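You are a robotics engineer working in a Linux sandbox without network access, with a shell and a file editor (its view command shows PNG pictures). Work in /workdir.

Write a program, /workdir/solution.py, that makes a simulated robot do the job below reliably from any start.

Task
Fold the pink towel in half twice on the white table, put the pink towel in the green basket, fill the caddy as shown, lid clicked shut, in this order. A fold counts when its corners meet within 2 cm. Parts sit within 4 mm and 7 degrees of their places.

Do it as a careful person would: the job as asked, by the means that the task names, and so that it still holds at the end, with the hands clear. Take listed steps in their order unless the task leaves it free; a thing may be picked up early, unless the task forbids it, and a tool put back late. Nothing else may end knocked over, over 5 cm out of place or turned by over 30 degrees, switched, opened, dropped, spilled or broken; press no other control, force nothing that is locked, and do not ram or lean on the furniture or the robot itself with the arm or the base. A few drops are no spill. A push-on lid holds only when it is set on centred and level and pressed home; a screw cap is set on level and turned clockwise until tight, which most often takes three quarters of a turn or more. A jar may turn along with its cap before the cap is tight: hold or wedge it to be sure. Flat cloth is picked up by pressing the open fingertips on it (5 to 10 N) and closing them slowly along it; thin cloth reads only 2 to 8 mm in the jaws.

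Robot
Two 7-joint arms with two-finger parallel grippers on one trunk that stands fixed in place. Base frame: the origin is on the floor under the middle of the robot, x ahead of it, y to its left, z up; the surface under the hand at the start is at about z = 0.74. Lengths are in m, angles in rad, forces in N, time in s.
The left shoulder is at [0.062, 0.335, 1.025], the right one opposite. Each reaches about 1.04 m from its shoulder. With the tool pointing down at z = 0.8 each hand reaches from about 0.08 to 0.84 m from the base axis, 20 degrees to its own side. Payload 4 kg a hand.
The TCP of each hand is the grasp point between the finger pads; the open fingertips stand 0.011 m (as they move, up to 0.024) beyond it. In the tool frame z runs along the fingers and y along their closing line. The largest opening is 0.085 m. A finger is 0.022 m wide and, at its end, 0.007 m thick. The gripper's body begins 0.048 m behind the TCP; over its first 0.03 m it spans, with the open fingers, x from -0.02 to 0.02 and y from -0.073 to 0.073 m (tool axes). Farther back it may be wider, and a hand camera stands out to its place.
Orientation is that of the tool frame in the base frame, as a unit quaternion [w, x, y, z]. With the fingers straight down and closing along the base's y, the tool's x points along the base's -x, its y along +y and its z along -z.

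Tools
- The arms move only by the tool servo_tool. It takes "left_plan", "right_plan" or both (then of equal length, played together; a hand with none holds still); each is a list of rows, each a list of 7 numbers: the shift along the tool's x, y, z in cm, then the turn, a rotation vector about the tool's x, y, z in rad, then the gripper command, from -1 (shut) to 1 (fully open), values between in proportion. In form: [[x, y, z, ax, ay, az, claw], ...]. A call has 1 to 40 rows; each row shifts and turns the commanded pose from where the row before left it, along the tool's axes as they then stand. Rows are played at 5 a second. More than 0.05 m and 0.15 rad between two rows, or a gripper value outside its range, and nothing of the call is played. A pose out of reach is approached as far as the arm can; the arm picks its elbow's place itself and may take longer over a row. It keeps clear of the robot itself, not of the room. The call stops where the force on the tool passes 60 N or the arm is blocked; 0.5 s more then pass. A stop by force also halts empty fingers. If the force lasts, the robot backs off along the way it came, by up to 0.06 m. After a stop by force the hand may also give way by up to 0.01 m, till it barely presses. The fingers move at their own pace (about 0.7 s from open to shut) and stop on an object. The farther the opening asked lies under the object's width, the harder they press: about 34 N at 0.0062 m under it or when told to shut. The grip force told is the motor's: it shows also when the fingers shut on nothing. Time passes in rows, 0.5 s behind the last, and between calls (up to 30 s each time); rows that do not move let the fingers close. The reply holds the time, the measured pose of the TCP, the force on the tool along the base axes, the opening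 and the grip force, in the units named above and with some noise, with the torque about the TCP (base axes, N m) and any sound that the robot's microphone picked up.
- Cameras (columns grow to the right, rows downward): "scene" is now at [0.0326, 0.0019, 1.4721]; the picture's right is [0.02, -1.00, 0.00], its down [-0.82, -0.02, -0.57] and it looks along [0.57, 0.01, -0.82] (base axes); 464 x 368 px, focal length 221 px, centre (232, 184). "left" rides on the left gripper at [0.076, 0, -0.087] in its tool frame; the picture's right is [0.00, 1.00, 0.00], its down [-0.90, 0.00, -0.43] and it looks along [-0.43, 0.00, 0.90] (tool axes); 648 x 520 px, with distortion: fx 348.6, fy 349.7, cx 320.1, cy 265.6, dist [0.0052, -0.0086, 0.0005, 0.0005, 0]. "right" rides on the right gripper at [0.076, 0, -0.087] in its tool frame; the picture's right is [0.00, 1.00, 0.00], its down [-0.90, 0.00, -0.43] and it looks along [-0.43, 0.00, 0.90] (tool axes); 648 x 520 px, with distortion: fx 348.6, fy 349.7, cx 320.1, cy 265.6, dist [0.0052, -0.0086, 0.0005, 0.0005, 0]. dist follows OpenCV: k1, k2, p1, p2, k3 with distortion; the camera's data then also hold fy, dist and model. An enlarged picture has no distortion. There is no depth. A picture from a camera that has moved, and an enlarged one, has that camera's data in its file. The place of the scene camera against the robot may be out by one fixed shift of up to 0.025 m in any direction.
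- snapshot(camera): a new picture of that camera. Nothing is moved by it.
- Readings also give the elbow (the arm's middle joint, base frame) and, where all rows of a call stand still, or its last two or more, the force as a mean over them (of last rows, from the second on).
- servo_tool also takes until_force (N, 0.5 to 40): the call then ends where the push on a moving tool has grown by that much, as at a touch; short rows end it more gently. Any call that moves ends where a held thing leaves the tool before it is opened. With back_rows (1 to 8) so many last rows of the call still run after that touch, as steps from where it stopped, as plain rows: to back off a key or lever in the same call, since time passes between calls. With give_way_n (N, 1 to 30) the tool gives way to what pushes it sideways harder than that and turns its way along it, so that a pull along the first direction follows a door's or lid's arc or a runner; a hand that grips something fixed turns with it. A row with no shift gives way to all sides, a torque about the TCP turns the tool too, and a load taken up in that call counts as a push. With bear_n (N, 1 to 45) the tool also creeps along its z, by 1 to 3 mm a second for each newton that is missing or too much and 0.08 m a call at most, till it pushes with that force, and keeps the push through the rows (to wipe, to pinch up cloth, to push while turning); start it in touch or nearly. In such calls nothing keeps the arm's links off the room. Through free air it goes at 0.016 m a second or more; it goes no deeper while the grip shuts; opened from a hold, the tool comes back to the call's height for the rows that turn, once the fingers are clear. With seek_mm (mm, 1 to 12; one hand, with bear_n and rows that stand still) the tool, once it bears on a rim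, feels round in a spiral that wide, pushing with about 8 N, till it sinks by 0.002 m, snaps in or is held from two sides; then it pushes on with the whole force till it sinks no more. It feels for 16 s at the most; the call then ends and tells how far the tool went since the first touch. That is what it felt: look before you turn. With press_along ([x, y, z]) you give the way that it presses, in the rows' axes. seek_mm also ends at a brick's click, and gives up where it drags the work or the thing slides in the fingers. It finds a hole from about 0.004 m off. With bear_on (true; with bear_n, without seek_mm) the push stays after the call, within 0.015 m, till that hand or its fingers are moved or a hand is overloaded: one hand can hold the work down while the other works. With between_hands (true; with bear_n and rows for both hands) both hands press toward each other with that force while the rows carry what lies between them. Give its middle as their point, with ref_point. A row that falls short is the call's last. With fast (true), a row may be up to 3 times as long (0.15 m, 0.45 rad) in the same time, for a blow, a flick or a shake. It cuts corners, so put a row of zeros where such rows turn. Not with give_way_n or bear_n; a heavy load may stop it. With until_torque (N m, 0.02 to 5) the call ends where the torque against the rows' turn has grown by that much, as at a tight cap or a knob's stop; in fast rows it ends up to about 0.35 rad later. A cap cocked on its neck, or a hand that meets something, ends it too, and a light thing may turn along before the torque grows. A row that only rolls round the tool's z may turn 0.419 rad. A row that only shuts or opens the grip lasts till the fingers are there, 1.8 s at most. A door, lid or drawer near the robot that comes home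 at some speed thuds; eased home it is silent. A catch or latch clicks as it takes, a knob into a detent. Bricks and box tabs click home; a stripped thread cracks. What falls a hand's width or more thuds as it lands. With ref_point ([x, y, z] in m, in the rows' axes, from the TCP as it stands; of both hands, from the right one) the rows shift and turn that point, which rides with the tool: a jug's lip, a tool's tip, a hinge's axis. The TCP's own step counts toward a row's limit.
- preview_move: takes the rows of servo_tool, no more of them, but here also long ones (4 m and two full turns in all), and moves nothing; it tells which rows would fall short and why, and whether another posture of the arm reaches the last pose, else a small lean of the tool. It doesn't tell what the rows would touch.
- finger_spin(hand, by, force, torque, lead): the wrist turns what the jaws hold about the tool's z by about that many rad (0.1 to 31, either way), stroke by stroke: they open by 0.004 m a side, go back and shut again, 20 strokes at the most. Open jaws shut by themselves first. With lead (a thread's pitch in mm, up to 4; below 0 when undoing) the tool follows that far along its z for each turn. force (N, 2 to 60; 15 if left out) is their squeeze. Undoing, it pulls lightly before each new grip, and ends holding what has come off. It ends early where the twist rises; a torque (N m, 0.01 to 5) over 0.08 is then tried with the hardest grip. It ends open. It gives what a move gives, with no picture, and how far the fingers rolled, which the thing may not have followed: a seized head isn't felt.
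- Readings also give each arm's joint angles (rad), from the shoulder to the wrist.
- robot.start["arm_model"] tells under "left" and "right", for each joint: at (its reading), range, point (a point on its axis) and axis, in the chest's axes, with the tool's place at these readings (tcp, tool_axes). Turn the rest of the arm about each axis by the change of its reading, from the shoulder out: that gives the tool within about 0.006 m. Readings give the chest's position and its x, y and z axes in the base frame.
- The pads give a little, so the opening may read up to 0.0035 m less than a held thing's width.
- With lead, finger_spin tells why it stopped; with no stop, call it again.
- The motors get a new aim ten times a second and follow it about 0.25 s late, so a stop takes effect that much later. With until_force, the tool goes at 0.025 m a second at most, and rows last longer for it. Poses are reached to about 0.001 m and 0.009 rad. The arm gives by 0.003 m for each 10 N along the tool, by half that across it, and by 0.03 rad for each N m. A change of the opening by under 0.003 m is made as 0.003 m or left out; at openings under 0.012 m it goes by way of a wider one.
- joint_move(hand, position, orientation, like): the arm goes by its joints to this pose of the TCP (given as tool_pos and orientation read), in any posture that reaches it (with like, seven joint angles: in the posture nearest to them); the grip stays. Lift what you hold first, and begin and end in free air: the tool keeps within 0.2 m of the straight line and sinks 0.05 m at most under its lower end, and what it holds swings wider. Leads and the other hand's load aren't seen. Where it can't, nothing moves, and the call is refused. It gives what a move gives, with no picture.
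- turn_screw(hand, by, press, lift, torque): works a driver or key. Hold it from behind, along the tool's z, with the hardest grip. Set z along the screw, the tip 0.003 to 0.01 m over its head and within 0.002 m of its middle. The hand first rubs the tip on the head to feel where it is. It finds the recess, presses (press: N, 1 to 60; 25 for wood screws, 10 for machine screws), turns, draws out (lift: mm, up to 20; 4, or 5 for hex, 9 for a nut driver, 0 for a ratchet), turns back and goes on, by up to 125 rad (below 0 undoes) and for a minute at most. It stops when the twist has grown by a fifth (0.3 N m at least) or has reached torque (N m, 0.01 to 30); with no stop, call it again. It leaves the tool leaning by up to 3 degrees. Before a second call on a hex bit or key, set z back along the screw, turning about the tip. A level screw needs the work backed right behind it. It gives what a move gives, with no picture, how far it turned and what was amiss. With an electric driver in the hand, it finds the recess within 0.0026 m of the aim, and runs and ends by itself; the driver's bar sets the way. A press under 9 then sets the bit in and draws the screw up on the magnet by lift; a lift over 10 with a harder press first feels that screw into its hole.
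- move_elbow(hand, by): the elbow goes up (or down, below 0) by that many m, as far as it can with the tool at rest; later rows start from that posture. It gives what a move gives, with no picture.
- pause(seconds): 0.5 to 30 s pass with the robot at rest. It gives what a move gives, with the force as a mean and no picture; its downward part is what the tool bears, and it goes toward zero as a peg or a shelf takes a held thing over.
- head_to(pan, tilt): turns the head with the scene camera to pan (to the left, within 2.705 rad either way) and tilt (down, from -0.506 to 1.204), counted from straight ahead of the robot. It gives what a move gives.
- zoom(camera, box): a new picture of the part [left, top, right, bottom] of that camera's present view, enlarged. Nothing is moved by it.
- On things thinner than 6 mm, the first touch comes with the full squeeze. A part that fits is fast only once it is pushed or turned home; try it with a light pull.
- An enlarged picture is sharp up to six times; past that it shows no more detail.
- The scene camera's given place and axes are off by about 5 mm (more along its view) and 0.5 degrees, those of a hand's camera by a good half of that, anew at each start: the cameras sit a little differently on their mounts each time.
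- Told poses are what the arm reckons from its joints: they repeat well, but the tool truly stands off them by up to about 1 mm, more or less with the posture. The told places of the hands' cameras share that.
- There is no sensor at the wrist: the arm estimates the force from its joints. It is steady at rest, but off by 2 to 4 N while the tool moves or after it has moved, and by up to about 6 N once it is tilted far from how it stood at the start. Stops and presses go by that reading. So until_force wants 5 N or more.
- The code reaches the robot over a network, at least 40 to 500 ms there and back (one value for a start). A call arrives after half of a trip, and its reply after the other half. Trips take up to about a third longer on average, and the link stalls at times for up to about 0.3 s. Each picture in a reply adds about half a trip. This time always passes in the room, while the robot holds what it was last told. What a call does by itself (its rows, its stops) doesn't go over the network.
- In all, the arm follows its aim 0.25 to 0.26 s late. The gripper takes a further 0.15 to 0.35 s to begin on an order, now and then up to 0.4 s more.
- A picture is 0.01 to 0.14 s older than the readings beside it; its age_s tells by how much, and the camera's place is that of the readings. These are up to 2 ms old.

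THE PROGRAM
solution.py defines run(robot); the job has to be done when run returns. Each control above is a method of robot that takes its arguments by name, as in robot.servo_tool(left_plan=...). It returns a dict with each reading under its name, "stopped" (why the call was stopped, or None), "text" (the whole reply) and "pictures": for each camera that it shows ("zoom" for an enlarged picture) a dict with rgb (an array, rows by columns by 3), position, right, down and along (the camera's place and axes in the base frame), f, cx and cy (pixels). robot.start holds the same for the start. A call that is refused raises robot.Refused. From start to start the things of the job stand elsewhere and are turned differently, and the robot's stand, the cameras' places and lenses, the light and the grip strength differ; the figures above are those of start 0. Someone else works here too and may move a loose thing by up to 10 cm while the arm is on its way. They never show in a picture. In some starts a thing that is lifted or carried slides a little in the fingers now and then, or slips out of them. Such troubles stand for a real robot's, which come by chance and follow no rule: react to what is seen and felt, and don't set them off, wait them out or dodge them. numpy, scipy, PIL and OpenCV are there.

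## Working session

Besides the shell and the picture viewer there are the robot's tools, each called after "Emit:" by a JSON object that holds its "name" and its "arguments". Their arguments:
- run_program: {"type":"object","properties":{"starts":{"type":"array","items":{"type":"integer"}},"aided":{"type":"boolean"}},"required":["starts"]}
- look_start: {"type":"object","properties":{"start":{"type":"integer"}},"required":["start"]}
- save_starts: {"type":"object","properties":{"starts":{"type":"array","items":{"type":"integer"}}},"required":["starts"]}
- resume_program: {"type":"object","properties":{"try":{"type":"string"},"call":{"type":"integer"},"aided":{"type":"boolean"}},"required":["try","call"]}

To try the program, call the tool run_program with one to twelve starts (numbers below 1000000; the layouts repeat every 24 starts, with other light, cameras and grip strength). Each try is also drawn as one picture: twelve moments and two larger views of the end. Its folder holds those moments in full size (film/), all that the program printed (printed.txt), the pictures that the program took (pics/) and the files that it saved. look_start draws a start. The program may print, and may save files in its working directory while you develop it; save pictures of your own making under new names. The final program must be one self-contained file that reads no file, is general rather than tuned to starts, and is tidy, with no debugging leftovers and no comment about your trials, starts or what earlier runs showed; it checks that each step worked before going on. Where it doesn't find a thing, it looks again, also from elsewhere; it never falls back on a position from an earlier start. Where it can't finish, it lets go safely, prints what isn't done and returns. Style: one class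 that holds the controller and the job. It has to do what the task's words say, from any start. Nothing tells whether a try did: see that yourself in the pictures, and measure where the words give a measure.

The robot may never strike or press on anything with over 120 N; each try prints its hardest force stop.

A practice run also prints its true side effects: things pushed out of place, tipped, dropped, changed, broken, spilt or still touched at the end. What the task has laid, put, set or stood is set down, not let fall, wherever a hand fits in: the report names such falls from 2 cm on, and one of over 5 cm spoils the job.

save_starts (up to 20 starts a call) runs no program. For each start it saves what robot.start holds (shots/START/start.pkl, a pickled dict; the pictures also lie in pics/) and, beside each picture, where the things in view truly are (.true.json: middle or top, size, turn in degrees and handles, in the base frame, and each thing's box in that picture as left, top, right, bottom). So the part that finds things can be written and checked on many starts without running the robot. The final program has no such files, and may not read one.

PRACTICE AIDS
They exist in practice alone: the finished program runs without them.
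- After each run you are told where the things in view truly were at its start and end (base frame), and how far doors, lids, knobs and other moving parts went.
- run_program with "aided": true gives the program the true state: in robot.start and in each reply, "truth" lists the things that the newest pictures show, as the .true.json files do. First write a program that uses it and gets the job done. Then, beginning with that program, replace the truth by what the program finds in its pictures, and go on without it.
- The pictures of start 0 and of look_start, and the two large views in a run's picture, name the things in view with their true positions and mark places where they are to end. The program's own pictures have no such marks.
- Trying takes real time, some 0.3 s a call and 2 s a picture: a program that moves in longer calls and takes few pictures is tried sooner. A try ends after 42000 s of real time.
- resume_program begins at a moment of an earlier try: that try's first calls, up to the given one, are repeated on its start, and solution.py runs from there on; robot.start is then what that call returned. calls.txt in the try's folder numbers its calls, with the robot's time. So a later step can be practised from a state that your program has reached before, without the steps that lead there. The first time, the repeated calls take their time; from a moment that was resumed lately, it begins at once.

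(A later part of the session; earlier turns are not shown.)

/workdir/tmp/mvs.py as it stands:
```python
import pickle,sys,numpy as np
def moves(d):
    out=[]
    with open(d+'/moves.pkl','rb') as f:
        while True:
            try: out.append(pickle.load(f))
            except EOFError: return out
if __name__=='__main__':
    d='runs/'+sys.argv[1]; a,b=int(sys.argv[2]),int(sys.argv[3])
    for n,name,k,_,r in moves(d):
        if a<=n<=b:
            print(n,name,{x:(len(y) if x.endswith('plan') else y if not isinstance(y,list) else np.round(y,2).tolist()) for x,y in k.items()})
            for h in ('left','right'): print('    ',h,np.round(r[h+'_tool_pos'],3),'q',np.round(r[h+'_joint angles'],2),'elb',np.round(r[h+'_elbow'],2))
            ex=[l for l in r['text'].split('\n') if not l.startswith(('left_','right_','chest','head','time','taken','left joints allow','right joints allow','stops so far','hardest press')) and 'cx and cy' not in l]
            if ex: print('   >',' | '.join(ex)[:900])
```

```bash
cd /workdir && cat src/b3_see.py src/b4_cloth.py
```

```text
def remounted(picture, mount):
    """The picture with its camera shifted and turned, in the camera's own axes."""
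    axes = camera_axes(picture)
    right, down, along = turn(mount[3:]) @ axes
    return {**picture, "position": picture["position"] + mount[:3] @ axes, "right": right, "down": down, "along": along}


def prepared(picture):
    """The picture, smoothed and with the light's colour taken out, and with nothing hidden yet."""
    raw = cv2.GaussianBlur(picture["rgb"].astype(np.float32), (0, 0), 0.8)
    some = raw[::4, ::4].reshape(-1, 3)
    grey = some[(some.max(1) > 70) & (some.max(1) < 250) & (some.min(1) > 0.68 * some.max(1))]
    cast = np.median(grey / grey.mean(1, keepdims=True), 0) if len(grey) > 100 else np.ones(3)
    burnt = np.clip((raw - 235) / 18, 0, 1)
    balanced = np.minimum(raw / cast + burnt * np.maximum(raw - raw / cast, 0), 255).astype(np.float32)
    return {**picture, "position": np.array(picture["position"], float), "smooth": raw, "tints": {},
            "hsv": cv2.cvtColor(balanced / 255, cv2.COLOR_RGB2HSV), "open": np.ones(raw.shape[:2], np.float32)}


def tint(picture, colour):
    """How surely each pixel has a colour, from 0 to 1."""
    if colour not in picture["tints"]:
        first, last, palest, deepest = COLOURS[colour]
        hue, saturation, value = np.moveaxis(picture["hsv"], 2, 0)
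        off = np.abs(wrap(hue - (first + last) / 2, 360)) - (last - first) / 2
        palest = palest * (1 - 0.55 * np.clip((value - 0.94) / 0.05, 0, 1))
        margin = np.minimum.reduce([-off / 5, (saturation - palest) / 0.08, (deepest - saturation) / 0.08,
                                    (saturation * value - 0.035) / 0.03])
        picture["tints"][colour] = np.clip(0.5 + margin, 0, 1).astype(np.float32)
    return picture["tints"][colour]


def placed(pose, points):
    return pose[0] + np.asarray(points, float) @ pose[1].T


def composed(pose, other):
    return placed(pose, other[0]), pose[1] @ other[1]


def inverse(pose):
    return -pose[0] @ pose[1], pose[1].T


def standing(xy, z, yaw):
    return at(xy, z), turn([0, 0, yaw])


def shadow(picture, bodies, margin=0):
    """The pixels that convex bodies (points of the base frame) cover."""
    mask = np.zeros(picture["open"].shape, np.uint8)
    for body in bodies:
        pixels = project(picture, body)
        pixels = pixels[pixels[:, 0] > -5000]
        if len(pixels) > 2:
            hull = cv2.convexHull(np.round(pixels * 8).astype(np.int32))
            cv2.fillConvexPoly(mask, hull, 1, shift=3)
            if margin:
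                cv2.polylines(mask, [hull], True, 1, 2 * margin, shift=3)
    return mask > 0


def hidden(picture, bodies, margin=4):
    return {**picture, "open": picture["open"] * ~shadow(picture, bodies, margin)}


def fingertip(opening):
    """How far the fingertips stand beyond the TCP."""
    return 0.011 + 0.92 * (math.sqrt(0.05714 ** 2 - (opening / 2 - 0.0049) ** 2) - 0.04304)


def block(xs, ys, zs):
    return np.array([(x, y, z) for x in xs for y in ys for z in zs], float)


def fingers(opening):
    """The gripper as convex bodies in the tool frame."""
    inner, tip = opening / 2, fingertip(opening)
    bodies = [block((-0.02, 0.02), (-0.04, 0.04), (-0.11, -0.069))]
    for side in (1, -1):
        bodies.append(block((-0.0115, 0.0115), (side * inner, side * (inner + 0.0145)), (tip - 0.04, tip)))
        bodies.append(np.vstack([block((-0.014, 0.014), (side * inner, side * (inner + 0.03)), [tip - 0.045]),
                                 block((-0.02, 0.02), (side * 0.006, side * 0.075), [-0.085]),
                                 block((-0.014, 0.014), [side * (inner + 0.038)], [tip - 0.07])]))
    return bodies


def lattice(middle, half, cell):
    """The points of a level grid; its first index runs along x."""
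    steps = [np.arange(-h, h + cell / 2, cell) for h in np.broadcast_to(half, 2)]
    return np.stack(np.meshgrid(middle[0] + steps[0], middle[1] + steps[1], indexing="ij"), -1)


def laid_out(picture, image, grid, z):
    """An image's values where the grid's points lie at a height."""
    return sample(image, project(picture, np.dstack([grid, np.full(grid.shape[:2], z)])))


def best_votes(grid, yaws, ballots, count):
    """The best places and yaws; ballots(yaw) gives maps over the grid, each with the offset at which it is read."""
    cell = grid[1, 0, 0] - grid[0, 0, 0]
    rows, columns = grid.shape[:2]
    best, best_yaw = np.full((rows, columns), -np.inf), np.zeros((rows, columns))
    for yaw in yaws:
        total = np.zeros((rows, columns), np.float32)
        for image, offset in ballots(yaw):
            i, j = (int(round(v / cell)) for v in offset[:2])
            if abs(i) < rows and abs(j) < columns:
                total[max(-i, 0):rows - max(i, 0), max(-j, 0):columns - max(j, 0)] += \
                    image[max(i, 0):rows - max(-i, 0), max(j, 0):columns - max(-j, 0)]
        best_yaw[total > best] = yaw
        best = np.maximum(best, total)
    found = []
    for _ in range(count):
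        peak = np.unravel_index(np.argmax(cv2.GaussianBlur(best, (0, 0), 0.6)), best.shape)
        found.append((grid[peak], best_yaw[peak], best[peak]))
        best = np.where(np.linalg.norm(grid - grid[peak], axis=2) < 0.025, 0, best)
    return found


def strongest_steps(picture, pixels, normals, reach, weigh):
    """For each pixel, how far along its normal the picture has an edge, and whether it has one at all."""
    steps = np.arange(-reach - 3, reach + 3.1, 0.5)
    lines = pixels[:, None] + steps[:, None] * normals[:, None]
    values = sample(picture["smooth"], lines)
    slope = np.linalg.norm(np.gradient(values, axis=1), axis=2)
    seen = ndimage.minimum_filter1d(sample(picture["open"], lines), 9, axis=1) > 0.99
    score = weigh(lines, values, slope) * seen * (slope >= ndimage.maximum_filter1d(slope, 3, axis=1))
    peak = 6 + np.argmax((score * np.exp(-0.7 * (steps / reach) ** 2))[:, 6:-6], axis=1)
    index = np.arange(len(pixels))
    before, here, after = (slope[index, peak + k] for k in (-1, 0, 1))
    fraction = np.clip((after - before) / np.maximum(2 * (2 * here - before - after), 1e-6), -0.5, 0.5)
    return steps[peak] + 0.5 * fraction, score[index, peak] > 1, seen[:, len(steps) // 2]


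def part_matches(part, picture, pose, reach):
    """Points on the part's outline, their normals in the picture, and where the picture has that edge."""
    points, normals = [], []
    for piece in part.pieces:
        pixels = project(picture, placed(pose, piece))
        ring = cv2.convexHull(pixels.astype(np.float32), returnPoints=False)[:, 0]
        sides = np.roll(pixels[ring], -1, 0) - pixels[ring]
        lengths = np.linalg.norm(sides, axis=1)
        ends = np.cumsum(lengths)
        along = np.linspace(0, ends[-1], int(np.clip(ends[-1] / 4, 12, 160)), endpoint=False)
        side = np.minimum(np.searchsorted(ends, along, side="right"), len(ring) - 1)
        share = ((ends[side] - along) / np.maximum(lengths[side], 1e-6))[:, None]
        points.append(share * piece[ring[side]] + (1 - share) * piece[np.roll(ring, -1)[side]])
        normals.append(sides[side, ::-1] * [1, -1] / np.maximum(lengths[side, None], 1e-6))
    points, normals = np.vstack(points), np.vstack(normals)
    pixels = project(picture, placed(pose, points))

    def weigh(lines, values, slope):
        own = sample(tint(picture, part.colour), lines)
        return slope * np.clip(np.roll(own, 4, 1) - np.roll(own, -5, 1) - 0.25, 0, 1)

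    off, found, seen = strongest_steps(picture, pixels, normals, reach, weigh)
    free = placed(pose, points)[:, 2] > (TABLE_Z + 0.046) * abs(part.nestle)
    return points, normals, pixels + off[:, None] * normals, found & free, seen & free


def caddy_matches(picture, pose, reach):
    """Points on the edges of the caddy's top, their normals in the picture, and where the picture has that edge."""
    points, ways, hole = CADDY_EDGES
    pixels = project(picture, placed(pose, points))
    sides = project(picture, placed(pose, points + 0.001 * np.cross(UP, ways))) - pixels
    normals = sides[:, ::-1] * [-1, 1] / np.maximum(np.linalg.norm(sides, axis=1, keepdims=True), 1e-6)

    def weigh(lines, values, slope):
        light = np.log(values.mean(2) + 20)
        fall = np.roll(light, 2, 1) - np.roll(light, -2, 1)
        _, saturation, value = np.moveaxis(sample(picture["hsv"], lines), 2, 0)
        plain = ndimage.maximum_filter1d(saturation * np.minimum(value / 0.4, 1), 11, axis=1) < 0.3
        return plain * np.sqrt(np.clip(np.where(hole[:, None], fall, np.abs(fall)) / 0.03, 0, 9))

    off, found, seen = strongest_steps(picture, pixels, normals, reach, weigh)
    return points, normals, pixels + off[:, None] * normals, found, seen


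def fitted(pictures, matches, pose, doubt, pivot=None, mount_doubt=(0,) * 6, reaches=(10, 6, 3, 3)):
    """Moves a body till its edges lie on those of the pictures.

    doubt is how far the body may be off in each of three shifts and three turns about the pivot (a pose), and
    mount_doubt the same for the camera on its mount. Gives the pose, the mount, the share of the edge points in
    view that fit, and their number.
    """
    centre, frame = pivot or (pose[0], np.eye(3))
    doubt = np.array([*doubt, *mount_doubt], float)
    free = doubt > 0

    def guess(values):
        change = np.zeros(12)
        change[free] = values * doubt[free]
        swing = turn(frame @ change[3:6])
        return ((centre + frame @ change[:3] + swing @ (pose[0] - centre), swing @ pose[1]), change[6:],
                [remounted(picture, change[6:]) for picture in pictures] if free[6:].any() else pictures)

    def misses(values, edges):
        moved, _, views = guess(values)
        return np.concatenate([np.sum((project(view, placed(moved, points[found])) - pixels[found]) * normals[found], 1)
                               for view, (points, normals, pixels, found, _) in zip(views, edges)])

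    values = np.zeros(free.sum())
    for reach in reaches:
        moved, _, views = guess(values)
        edges = [matches(view, moved, reach) for view in views]
        for _ in range(4):
            miss = misses(values, edges)
            slopes = np.column_stack([(misses(values + 0.01 * step, edges) - miss) / 0.01 for step in np.eye(len(values))])
            weighted = slopes.T * 0.5 / (1 + (miss / (0.25 * reach)) ** 2)
            values = values - np.linalg.solve(weighted @ slopes + np.eye(len(values)), weighted @ miss + values)
    good = int(np.sum(np.abs(misses(values, edges)) < 1.3))
    return (*guess(values)[:2], good / max(sum(edge[4].sum() for edge in edges), 1), good)


def part_fit(part, pictures, pose, doubt, **options):
    return fitted(pictures, lambda *arguments: part_matches(part, *arguments), pose, doubt, **options)


def likeness(part, pictures, pose):
    """How much more of the part's colour lies within its outline than just outside of it, from 0 to about 1."""
    inside, outside, area, rim = 0.0, 0.0, 0.0, 0.0
    for picture in pictures:
        bodies = [placed(pose, piece) for piece in part.pieces]
        body = shadow(picture, bodies) * picture["open"]
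        ring = (shadow(picture, bodies, 7) & ~shadow(picture, bodies, 2)) * picture["open"]
        own = tint(picture, part.colour)
        inside, outside = inside + np.sum(body * own), outside + np.sum(ring * own)
        area, rim = area + body.sum(), rim + ring.sum()
    return min(inside / max(area, 150) / part.cover, 1.1) - 2 * outside / max(rim, 1)


def find_part(part, pictures, middle, half, foot=TRAY_Z, rest=np.eye(3)):
    """The pose of a part that stands (or rests as given) near a place, and how well the pictures bear it out."""
    core = np.array(part.core) @ rest.T
    grid = lattice(middle, np.add(half, np.abs(core[:, :2]).max() + 0.01), 0.003)
    maps = {}
    for z in np.unique(core[:, 2].round(3)):
        seen = sum(laid_out(picture, picture["open"], grid, foot + z) for picture in pictures)
        own = sum(laid_out(picture, tint(picture, part.colour) * picture["open"], grid, foot + z) for picture in pictures)
        maps[z] = cv2.GaussianBlur((own / (seen + 0.3)).astype(np.float32), (0, 0), 0.7)
    span = 2 * math.pi if rest[2, 2] < 0.5 else math.pi * (part.turns > 0 and part is not PARTS["brush"])

    def ballots(yaw):
        return [(maps[point[2].round(3)], point) for point in core @ turn([0, 0, yaw]).T]

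    sway = 0.02 if part.turns == 1 else 0.0
    found = [(None, 0.0)]
    for xy, yaw, votes in best_votes(grid, np.arange(0, span + 0.01, math.pi / 18), ballots, 4):
        if votes > 0.15 * len(core):
            pose = part_fit(part, pictures, (at(xy, foot), turn([0, 0, yaw]) @ rest),
                            (0.004, 0.004, 0.002, sway, sway, 0.2 * (span > 0)), reaches=(8, 5, 3))[0]
            found.append((pose, likeness(part, pictures, pose)))
    return max(found, key=lambda candidate: candidate[1])


def find_caddy(pictures, middle, half, filled=()):
    """The pose of the caddy near a place, the share of its edge points in view that fit, and their number."""
    grid = lattice(middle, np.add(half, 0.13), 0.0025)
    falls = np.zeros((16, *grid.shape[:2]), np.float32)
    for picture in pictures:
        light = cv2.GaussianBlur(laid_out(picture, np.log(picture["smooth"].mean(2) + 20), grid, TABLE_Z + CADDY[2]),
                                 (0, 0), 0.6)
        plain = picture["open"] * (picture["hsv"][..., 1] * np.minimum(picture["hsv"][..., 2] / 0.4, 1) < 0.3)
        plain = cv2.erode(laid_out(picture, plain.astype(np.float32), grid, TABLE_Z + CADDY[2]), np.ones((3, 3))) > 0.9
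        along_x, along_y = np.gradient(-light)
        strength = plain * np.minimum(np.hypot(along_x, along_y) / 0.05, 1)
        for k in range(16):
            falls[k] += strength * np.maximum(np.cos(np.arctan2(along_y, along_x) - k * math.pi / 8), 0) ** 8
    falls = np.array([cv2.dilate(fall, np.ones((3, 3))) for fall in falls / len(pictures)])
    either = 0.5 * np.maximum(falls, np.roll(falls, 8, 0))
    contents = [(8 * np.mean([laid_out(picture, tint(picture, part.colour), grid, TABLE_Z + part.seat + z)
                              for picture in pictures], 0) / len(part.core), at(part.place, 0) + [x, y, 0])
                for part in (PARTS[key] for key in filled) for x, y, z in part.core]
    points, ways, hole = (values[::2] for values in CADDY_EDGES)

    def ballots(yaw):
        swing = turn([0, 0, yaw])
        bins = np.round((np.arctan2(ways[:, 1], ways[:, 0]) + yaw) * 8 / math.pi).astype(int) % 16
        return ([((falls if deep else either)[k], swing @ point) for point, k, deep in zip(points, bins, hole)]
                + [(image, swing @ point) for image, point in contents])

    found = []
    for xy, yaw, _ in best_votes(grid, np.radians(np.arange(0, 360, 3)), ballots, 3):
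        pose = standing(xy, TABLE_Z, yaw)
        found.append(caddy_fit(pictures, pose, filled))
    return max(found, key=lambda candidate: candidate[1] * candidate[2])


def seated(part, caddy):
    return placed(caddy, at(part.place, part.seat)), caddy[1]


def caddy_fit(pictures, pose, filled=(), reaches=(8, 5, 3, 3)):
    contents = [placed(seated(PARTS[key], pose), piece) for key in filled for piece in PARTS[key].pieces]
    pose, _, share, count = fitted([hidden(picture, contents) for picture in pictures], caddy_matches, pose,
                                   (0.005, 0.005, 0.0015, 0, 0, 0.05), reaches=reaches)
    return pose, share, count


def patches(picture, colour, middle, half, z, cell=0.001):
    """The outlines of a colour's patches on a level, largest first, each with whether its points are true edges."""
    grid = lattice(middle, half, cell)
    mask = cv2.GaussianBlur(laid_out(picture, tint(picture, colour), grid, z), (0, 0), 0.001 / cell) > 0.5
    seen = cv2.erode(np.uint8(laid_out(picture, picture["open"], grid, z) > 0.99), np.ones((5, 5)), borderValue=0)
    disc = cv2.getStructuringElement(cv2.MORPH_ELLIPSE, (int(0.004 / cell) | 1,) * 2)
    mask = cv2.morphologyEx(cv2.morphologyEx(np.uint8(mask), cv2.MORPH_CLOSE, disc), cv2.MORPH_OPEN, disc)
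    rings = sorted(cv2.findContours(mask, cv2.RETR_EXTERNAL, cv2.CHAIN_APPROX_NONE)[0], key=cv2.contourArea, reverse=True)
    return [(grid[ring[:, 0, 1], ring[:, 0, 0]], seen[ring[:, 0, 1], ring[:, 0, 0]] > 0)
            for ring in rings if cv2.contourArea(ring) * cell ** 2 > 0.001]


def area(outline):
    return cv2.contourArea(np.float32(outline))


def bounding_box(outline):
    """The middle of the smallest rectangle round an outline, its size along about x and about y, and its yaw."""
    corners = cv2.boxPoints(cv2.minAreaRect(np.float32(outline * 1000))) / 1000
    yaw = wrap(heading(corners[1] - corners[0]), math.pi / 2)
    return corners.mean(0).astype(float), np.ptp(corners @ turn([0, 0, yaw])[:2, :2], axis=0), yaw


def corners_of(outline, seen, arm=0.036):
    """An outline's outer corners: the tip, the way inward, the angle, and how far its sides are from straight."""
    run = np.concatenate([[0], np.cumsum(np.linalg.norm(np.diff(outline[::3], axis=0), axis=1))])
    along = np.arange(0, run[-1], 0.002)
    points = np.column_stack([np.interp(along, run, values) for values in outline[::3].T])
    seen = np.interp(along, run, seen[::3]) > 0.99
    count = int(arm / 0.002)
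    before, after = np.roll(points, count, 0) - points, np.roll(points, -count, 0) - points
    sense = np.sign(cv2.contourArea(np.float32(points), True))
    angles = np.arctan2(sense * (after[:, 0] * before[:, 1] - after[:, 1] * before[:, 0]),
                        np.sum(before * after, 1)) % (2 * math.pi)
    found = []
    for i in np.flatnonzero((angles <= ndimage.minimum_filter1d(angles, count | 1, mode="wrap")) & (angles < 2.4)):
        if not seen[(i + np.arange(-count * 2 // 3, count * 2 // 3)) % len(points)].all():
            continue
        sides = [points[(i + k * np.arange(3, count + 1)) % len(points)] for k in (-1, 1)]
        middles = [side.mean(0) for side in sides]
        ways = [np.linalg.svd(side - middle)[2][0] for side, middle in zip(sides, middles)]
        ways = [line * np.sign(line @ (middle - points[i])) for line, middle in zip(ways, middles)]
        tip = middles[0] + ways[0] * np.linalg.lstsq(np.column_stack([ways[0], -ways[1]]), middles[1] - middles[0],
                                                     rcond=None)[0][0]
        blunt = np.linalg.norm(tip - points[i])
        found.append(SimpleNamespace(
            tip=points[i] + unit(tip - points[i]) * min(blunt, 0.004), inward=unit(ways[0] + ways[1]),
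            angle=math.acos(np.clip(ways[0] @ ways[1], -1, 1)),
            flaw=max(np.std((side - middle) @ across(line)) for side, middle, line in zip(sides, middles, ways))
            + 0.2 * max(blunt - 0.004, 0)))
    return found


def towel_in(picture, middle, half, z=CLOTH_Z):
    """The towel's outline near a place and its corners."""
    found = patches(picture, "pink", middle, half, z)
    found = [patch for patch in found if area(patch[0]) > 0.2 * area(found[0][0])]
    return (found[0][0] if found else None), [corner for patch in found for corner in corners_of(*patch)]


def crease(picture, start, end):
    """How plainly a line shows on the cloth between two places, as the edge of an upper layer does."""
    side = across(unit(end - start))
    strip = np.linspace(start, end, 30)[:, None] + np.arange(-0.02, 0.02, 0.001)[:, None] * side
    light = laid_out(picture, np.log(picture["smooth"].mean(2) + 20), strip, CLOTH_Z + 0.005)
    cloth = ndimage.minimum_filter1d(laid_out(picture, tint(picture, "pink"), strip, CLOTH_Z + 0.005), 7) > 0.5
    return np.median(np.max(cloth * ndimage.gaussian_filter(light, (1, 1.2), order=(0, 2)), 1))


def border(picture, start, end, reach, z):
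    """The towel's straight edge near the line from start to end, with the cloth on its right: two points, or None."""
    along = unit(end - start)
    points = []
    for outline, seen in patches(picture, "pink", (start + end) / 2, math.dist(start, end) / 2 + reach + 0.02, z):
        tangents = (np.roll(outline, 4, 0) - np.roll(outline, -4, 0)) * np.sign(cv2.contourArea(np.float32(outline), True))
        share, aside = (outline - start) @ along / math.dist(start, end), (outline - start) @ across(along)
        keep = seen & (np.abs(share - 0.5) < 0.5) & (np.abs(aside) < reach)
        points += list(np.column_stack([share, aside])[keep & (tangents @ along > 0.85 * np.linalg.norm(tangents, axis=1))])
    if len(points) < 20:
        return None
    share, aside = np.transpose(points)
    fit = optimize.least_squares(lambda ends: np.append(np.interp(share, [0, 1], ends) - aside, 0.05 * np.diff(ends)),
                                 [np.median(aside)] * 2, loss="cauchy", f_scale=0.002)
    return np.array([start, end]) + np.outer(fit.x, across(along))


def rectangle_in(picture, near, shape):
    """The middle and yaw of the rectangle of that shape which fits the towel, and whether the towel fills it evenly."""
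    def local(values, points):
        return (points - values[:2]) @ turn([0, 0, values[2]])[:2, :2]

    def outside(values, points):
        return (np.abs(local(values, points)) - shape.size / 2).max(-1)

    found = patches(picture, "pink", near, 0.3, shape.level)
    if not found:
        raise RuntimeError("the towel is not to be seen")
    middle, _, yaw = bounding_box(found[0][0])
    values, points = np.append(middle, yaw), found[0][0][found[0][1]]
    weights = np.where(local(values, points)[:, 0] > 0.1 * shape.size[0], 1, shape.near_weight)
    for scale in (0.01, 0.002):
        values = optimize.least_squares(
            lambda values: np.sqrt(weights * np.log1p((outside(values, points) / scale) ** 2)), values).x
    grid = lattice(middle, shape.size.max(), 0.002)
    seen, inside = laid_out(picture, picture["open"], grid, shape.level) > 0.99, outside(values, grid) < 0
    cloth = laid_out(picture, tint(picture, "pink"), grid, shape.level) > 0.5
    spread = local(values, found[0][0])
    overhang = np.array([-spread.min(0), spread.max(0)]) - shape.size / 2
    return values, (np.sum(seen & (cloth ^ inside)) < shape.slack * np.sum(seen & inside)
                    and shape.play[0] < overhang.min() and overhang.max() < shape.play[1])


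def corner_at(corners, number):
    return SimpleNamespace(tip=corners[number], inward=unit(sum(unit(corners[number - k] - corners[number]) for k in (1, 3))))
```

```bash
cd /workdir && grep -n "fold \|##\|!!\|arm\|short" runs/073_start19/log.txt | cut -c1-260 | head -50; ls runs | tail -12
```

```text
48:[65 148s r1100]     > move_elbow left hand out of reach, approached as far as the arm can: row 1
57:[75 172s r1353]    > move_elbow left hand out of reach, approached as far as the arm can: row 1
76:[103 254s r2002]  ## flat [0.331 0.197 0.75] [0.66 0.184 0.743] [0.654 -0.075 0.747] [0.318 -0.052 0.747]
77:[103 254s r2002]  ## parity 2
78:[103 254s r2002]  ## rect seen-true [-4 -5] [5 1] [5 2] [3 -14] sides [338 258 338 258]
79:[103 254s r2002]  fold <> A
83:[113 292s r2204]    > servo_tool right hand out of reach, approached as far as the arm can: row 3 (row 3: the arm would meet the robot's body; 
84:[113 292s r2204]   !! carry RuntimeError('the towel could not be carried: a hand fell short')
85:[113 292s r2204]  !! fold RuntimeError('the towel could not be carried: a hand fell short')
87:[115 296s r2232]   > servo_tool right hand out of reach, approached as far as the arm can: row 1 (row 1: the arm would meet the other arm; sho
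88:[116 297s r2239]   > servo_tool right hand out of reach, approached as far as the arm can: row 1 (row 1: the arm would meet the other arm; sho
89:[117 298s r2247]   > servo_tool right hand out of reach, approached as far as the arm can: row 1 (row 1: the arm would meet the other arm; sho
90:[119 299s r2259]   > servo_tool right hand out of reach, approached as far as the arm can: row 1 (row 1: the arm would meet the other arm; sho
111:[145 400s r2892]     > move_elbow left hand out of reach, approached as far as the arm can: row 1
120:[155 424s r3091]    > move_elbow left hand out of reach, approached as far as the arm can: row 1
139:[173 483s r3767]   !! hang_and_lay RuntimeError('the towel does not come to lie flat')
140:[173 483s r3767]  !! spread_out RuntimeError('the towel does not come to lie flat')
170:[206 576s r4712]   !! hang_and_lay RuntimeError('the towel does not come to lie flat')
171:[206 576s r4712]  !! spread_out RuntimeError('the towel does not come to lie flat')
188:[229 643s r5192]     > move_elbow left hand out of reach, approached as far as the arm can: row 1
215:[266 750s r5989]  ## flat [0.332 0.194 0.748] [0.661 0.18 0.743] [0.653 -0.08 0.747] [0.317 -0.054 0.742]
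216:[266 750s r5989]  ## parity 2
217:[266 750s r5989]  ## rect seen-true [-5 -5] [4 0] [5 2] [3 -15] sides [338 258 338 258]
218:[266 750s r5989]  fold <> A
222:[276 786s r6244]    > servo_tool right hand out of reach, approached as far as the arm can: row 3 (row 3: the arm would meet the robot's body; 
223:[276 786s r6244]   !! carry RuntimeError('the towel could not be carried: a hand fell short')
224:[276 786s r6244]  !! fold RuntimeError('the towel could not be carried: a hand fell short')
225:[276 786s r6244]  ## towel given up
069_start9
070_start21
071_start21
072_start21
073_start0
073_start13
073_start17
073_start18
073_start19
073_start2
073_start22
073_start5
```

```bash
cd /workdir && python3 tmp/mvs.py 073_start19 104 114 | cut -c1-600; python3 tmp/mvs.py 073_start18 95 125 | cut -c1-300 | head -70
```

```text
104 joint_move {'hand': 'left', 'position': [0.5, 0.2, 1.0], 'orientation': [-0.0, 0.71, 0.7, 0.0], 'like': [0.28, 0.39, 0.0, 1.52, 0.0, 1.23, -1.83]}
     left [0.498 0.204 1.001] q [ 0.3   0.38  0.04  1.52 -0.02  1.23 -1.81] elb [0.21 0.29 1.42]
     right [ 0.38 -0.33  1.08] q [ 0.13  0.02  0.13  1.73 -0.    1.39  0.01] elb [ 0.07 -0.33  1.44]
105 joint_move {'hand': 'right', 'position': [0.49, -0.09, 1.01], 'orientation': [0.0, -0.7, 0.71, -0.0], 'like': [0.51, 0.47, 0.0, 1.35, 0.0, 1.32, -2.11]}
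     left [0.498 0.204 1.001] q [ 0.3   0.38  0.04  1.52 -0.02  1.23 -1.81] elb [0.21 0.29 1.42]
     right [ 0.492 -0.086  1.01 ] q [ 0.52  0.47  0.02  1.35 -0.01  1.32 -2.09] elb [ 0.23 -0.24  1.4 ]
106 servo_tool {'left_plan': 5, 'right_plan': 5}
     left [0.497 0.144 0.849] q [ 0.41  0.62  0.02  1.68 -0.01  0.85 -1.94] elb [0.29 0.24 1.37]
     right [ 0.493 -0.026  0.85 ] q [ 0.63  0.71  0.03  1.48 -0.02  0.95 -2.19] elb [ 0.29 -0.17  1.34]
107 servo_tool {'left_plan': 2, 'right_plan': 2}
     left [0.497 0.144 0.795] q [ 0.42  0.7   0.03  1.74 -0.02  0.69 -1.94] elb [0.31 0.22 1.35]
     right [ 0.493 -0.026  0.794] q [ 0.62  0.79  0.03  1.53 -0.03  0.81 -2.17] elb [ 0.31 -0.16  1.32]
108 servo_tool {'left_plan': 8, 'right_plan': 8, 'until_force': 14}
     left [0.498 0.144 0.765] q [ 0.41  0.76  0.02  1.75 -0.02  0.62 -1.92] elb [0.33 0.22 1.33]
     right [ 0.494 -0.025  0.765] q [ 0.62  0.84  0.01  1.55 -0.    0.75 -2.21] elb [ 0.32 -0.15  1.3 ]
109 servo_tool {'left_plan': 6, 'right_plan': 6}
     left [0.499 0.143 0.767] q [ 0.41  0.76  0.02  1.75 -0.03  0.63 -1.92] elb [0.33 0.22 1.33]
     right [ 0.495 -0.024  0.768] q [ 0.62  0.84  0.01  1.54 -0.    0.75 -2.2 ] elb [ 0.32 -0.15  1.31]
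110 servo_tool {'left_plan': 5, 'right_plan': 5}
     left [0.497 0.143 0.767] q [ 0.41  0.75  0.02  1.76 -0.03  0.61 -1.92] elb [0.33 0.22 1.33]
     right [ 0.493 -0.024  0.768] q [ 0.62  0.84  0.01  1.54 -0.    0.75 -2.2 ] elb [ 0.32 -0.15  1.3 ]
111 servo_tool {'left_plan': 22, 'right_plan': 22}
     left [0.63  0.143 0.922] q [ 1.25  1.27  0.86  2.26 -0.62 -1.13 -2.32] elb [ 0.2  -0.05  1.15]
     right [ 0.63  -0.03   0.923] q [ 1.67  1.72  1.44  2.03 -0.24 -0.37 -3.08] elb [0.03 0.08 0.96]
112 pause {'seconds': 1.0}
     left [0.63  0.143 0.922] q [ 1.25  1.27  0.86  2.26 -0.62 -1.13 -2.32] elb [ 0.2  -0.05  1.15]
     right [ 0.63  -0.03   0.923] q [ 1.67  1.73  1.44  2.03 -0.25 -0.37 -3.08] elb [0.03 0.08 0.95]
113 servo_tool {'left_plan': 15, 'right_plan': 15}
     left [0.585 0.142 0.891] q [ 1.32  1.37  0.77  2.33 -0.77 -1.2  -2.38] elb [ 0.17 -0.07  1.11]
     right [ 0.592 -0.028  0.893] q [ 1.77  1.76  1.34  2.06 -0.53 -0.33 -2.87] elb [-0.01  0.08  0.94]
   > right hand out of reach, approached as far as the arm can: row 3 (row 3: the arm would meet the robot's body; short by 0.006 m and 0.0 rad)
114 servo_tool {'right_plan': 3}
     left [0.585 0.142 0.891] q [ 1.32  1.37  0.77  2.33 -0.77 -1.2  -2.38] elb [ 0.17 -0.07  1.1 ]
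     right [ 0.592 -0.028  0.894] q [ 1.78  1.77  1.35  2.06 -0.5  -0.32 -2.9 ] elb [-0.01  0.08  0.94]
95 servo_tool {'right_plan': 2}
     left [0.495 0.522 1.212] q [-0.52  0.47 -0.24  0.72  0.12  1.97  1.92] elb [0.22 0.43 1.4 ]
     right [ 0.484 -0.327  0.766] q [-0.48  0.79 -0.34  1.89 -0.18  0.58  1.95] elb [ 0.32 -0.47  1.32]
96 servo_tool {'right_plan': 4}
     left [0.495 0.522 1.211] q [-0.52  0.47 -0.24  0.72  0.12  1.97  1.92] elb [0.22 0.43 1.4 ]
     right [ 0.484 -0.327  0.837] q [-0.49  0.64 -0.37  1.85 -0.19  0.76  1.9 ] elb [ 0.28 -0.45  1.36]
97 servo_tool {'right_plan': 4}
     left [0.495 0.522 1.211] q [-0.52  0.47 -0.24  0.72  0.12  1.97  1.92] elb [0.22 0.43 1.4 ]
     right [ 0.485 -0.326  1.   ] q [-0.52  0.4  -0.4   1.61 -0.2   1.22  1.79] elb [ 0.2  -0.41  1.41]
98 joint_move {'hand': 'right', 'position': [0.38, -0.33, 1.08], 'orientation': [0.0, 1.0, 0.0, 0.0], 'like': [0.0, 0.03, 0.0, 1.72, 0.0, 1.39, 0.0]}
     left [0.495 0.522 1.212] q [-0.52  0.47 -0.24  0.72  0.12  1.97  1.92] elb [0.22 0.43 1.4 ]
     right [ 0.38 -0.33  1.08] q [-0.15  0.03 -0.14  1.72  0.    1.39  0.  ] elb [ 0.07 -0.34  1.44]
99 servo_tool {'left_plan': 21}
     left [0.534 0.553 0.953] q [-0.57  0.6  -0.22  1.35  0.13  1.21  1.91] elb [0.25 0.46 1.37]
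     right [ 0.38 -0.33  1.08] q [-0.15  0.03 -0.14  1.72  0.    1.39  0.  ] elb [ 0.07 -0.34  1.44]
101 servo_tool {'left_plan': 4}
     left [0.534 0.583 0.82 ] q [-0.6   0.78 -0.19  1.48  0.17  0.9   1.93] elb [0.3  0.5  1.32]
     right [ 0.38 -0.33  1.08] q [-0.15  0.03 -0.14  1.72  0.    1.39  0.  ] elb [ 0.07 -0.34  1.44]
102 servo_tool {'left_plan': 9}
     left [0.533 0.583 0.82 ] q [-0.6   0.78 -0.19  1.48  0.17  0.9   1.93] elb [0.3  0.5  1.32]
     right [ 0.38 -0.33  1.08] q [-0.15  0.03 -0.14  1.72  0.    1.39  0.  ] elb [ 0.07 -0.34  1.44]
103 servo_tool {'left_plan': 3}
     left [0.534 0.583 0.881] q [-0.61  0.7  -0.21  1.41  0.16  1.04  1.94] elb [0.28 0.49 1.35]
     right [ 0.38 -0.33  1.08] q [-0.15  0.03 -0.14  1.72  0.    1.39  0.  ] elb [ 0.07 -0.34  1.44]
104 servo_tool {'left_plan': 3, 'right_plan': 3}
     left [0.534 0.584 1.01 ] q [-0.62  0.59 -0.23  1.18  0.13  1.39  1.97] elb [0.25 0.47 1.38]
     right [ 0.38 -0.33  1.08] q [-0.15  0.03 -0.14  1.72  0.    1.39  0.  ] elb [ 0.07 -0.34  1.44]
105 joint_move {'hand': 'left', 'position': [0.38, 0.5, 1.08], 'orientation': [-0.0, 1.0, 0.0, 0.0], 'like': [-0.49, 0.13, 0.0, 1.61, 0.0, 1.4, 0.49]}
     left [0.38  0.5   1.079] q [-0.46  0.12  0.04  1.62 -0.    1.4   0.5 ] elb [0.1  0.36 1.44]
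     right [ 0.38 -0.33  1.08] q [-0.15  0.03 -0.14  1.72  0.    1.39  0.  ] elb [ 0.07 -0.34  1.44]
107 joint_move {'hand': 'left', 'position': [0.58, 0.38, 1.01], 'orientation': [0.0, 0.28, 0.96, 0.0], 'like': [-0.09, 0.52, 0.0, 1.27, 0.0, 1.35, -2.49]}
     left [0.575 0.376 1.011] q [-0.06  0.52  0.06  1.27 -0.03  1.35 -2.45] elb [0.27 0.35 1.39]
     right [ 0.38 -0.33  1.08] q [-0.15  0.03 -0.14  1.72  0.    1.39  0.  ] elb [ 0.07 -0.34  1.44]
108 servo_tool {'left_plan': 4}
     left [0.576 0.375 0.852] q [-0.06  0.68  0.04  1.53 -0.03  0.92 -2.46] elb [0.32 0.35 1.35]
     right [ 0.38 -0.33  1.08] q [-0.15  0.03 -0.14  1.72  0.    1.39  0.  ] elb [ 0.07 -0.34  1.44]
110 servo_tool {'left_plan': 2}
     left [0.571 0.363 0.797] q [-0.03  0.76  0.06  1.6  -0.05  0.78 -2.5 ] elb [0.35 0.34 1.33]
     right [ 0.38 -0.33  1.08] q [-0.15  0.03 -0.14  1.72  0.    1.39  0.  ] elb [ 0.07 -0.34  1.44]
111 servo_tool {'left_plan': 7, 'until_force': 14}
     left [0.572 0.364 0.767] q [-0.04  0.82  0.05  1.61 -0.04  0.71 -2.52] elb [0.37 0.35 1.31]
     right [ 0.38 -0.33  1.08] q [-0.15  0.03 -0.14  1.72  0.    1.39  0.  ] elb [ 0.07 -0.34  1.44]
112 servo_tool {'left_plan': 6}
     left [0.574 0.365 0.769] q [-0.04  0.81  0.04  1.61 -0.05  0.72 -2.51] elb [0.36 0.35 1.31]
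     right [ 0.38 -0.33  1.08] q [-0.15  0.03 -0.14  1.72  0.    1.39  0.  ] elb [ 0.07 -0.34  1.44]
113 servo_tool {'left_plan': 5}
     left [0.574 0.364 0.77 ] q [-0.04  0.81  0.04  1.61 -0.04  0.71 -2.51] elb [0.36 0.35 1.31]
     right [ 0.38 -0.33  1.08] q [-0.15  0.03 -0.14  1.72  0.    1.39  0.  ] elb [ 0.07 -0.34  1.44]
114 servo_tool {'left_plan': 40}
     left [0.496 0.395 1.21 ] q [-0.56  0.44 -0.81  0.87  0.32  1.94  1.48] elb [0.21 0.43 1.41]
     right [ 0.38 -0.33  1.08] q [-0.15  0.03 -0.14  1.72  0.    1.39  0.  ] elb [ 0.07 -0.34  1.44]
115 servo_tool {'left_plan': 3}
     left [0.496 0.522 1.209] q [-0.72  0.55 -0.79  0.7   0.41  2.01  1.75] elb [0.22 0.48 1.39]
     right [ 0.38 -0.33  1.08] q [-0.15  0.03 -0.14  1.72  0.    1.39  0.  ] elb [ 0.07 -0.34  1.44]
116 move_elbow {'hand': 'left', 'by': 0.05}
     left [0.496 0.522 1.209] q [-0.4   0.46  0.05  0.73 -0.03  1.96  2.  ] elb [0.23 0.41 1.4 ]
     right [ 0.38 -0.33  1.08] q [-0.15  0.03 -0.14  1.72  0.    1.39  0.  ] elb [ 0.07 -0.34  1.44]
   > left hand out of reach, approached as far as the arm can: row 1
117 servo_tool {'left_plan': 21}
     left [0.534 0.554 0.953] q [-0.42  0.58  0.05  1.36 -0.03  1.2   2.04] elb [0.27 0.43 1.38]
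     right [ 0.38 -0.33  1.08] q [-0.15  0.03 -0.14  1.72  0.    1.39  0.  ] elb [ 0.07 -0.34  1.44]
119 servo_tool {'left_plan': 4}
     left [0.534 0.584 0.819] q [-0.46  0.77  0.05  1.48 -0.05  0.89  2.1 ] elb [0.32 0.47 1.33]
     right [ 0.38 -0.33  1.08] q [-0.15  0.03 -0.14  1.72  0.    1.39  0.  ] elb [ 0.07 -0.34  1.44]
120 servo_tool {'left_plan': 9}
     left [0.534 0.584 0.821] q [-0.46  0.77  0.05  1.48 -0.04  0.9   2.1 ] elb [0.32 0.47 1.33]
     right [ 0.38 -0.33  1.08] q [-0.15  0.03 -0.14  1.72  0.    1.39  0.  ] elb [ 0.07 -0.34  1.44]
121 servo_tool {'left_plan': 3}
     left [0.534 0.584 0.881] q [-0.45  0.69  0.08  1.42 -0.06  1.04  2.11] elb [0.3  0.45 1.35]
     right [ 0.38 -0.33  1.08] q [-0.15  0.03 -0.14  1.72  0.    1.39  0.  ] elb [ 0.07 -0.34  1.44]
```

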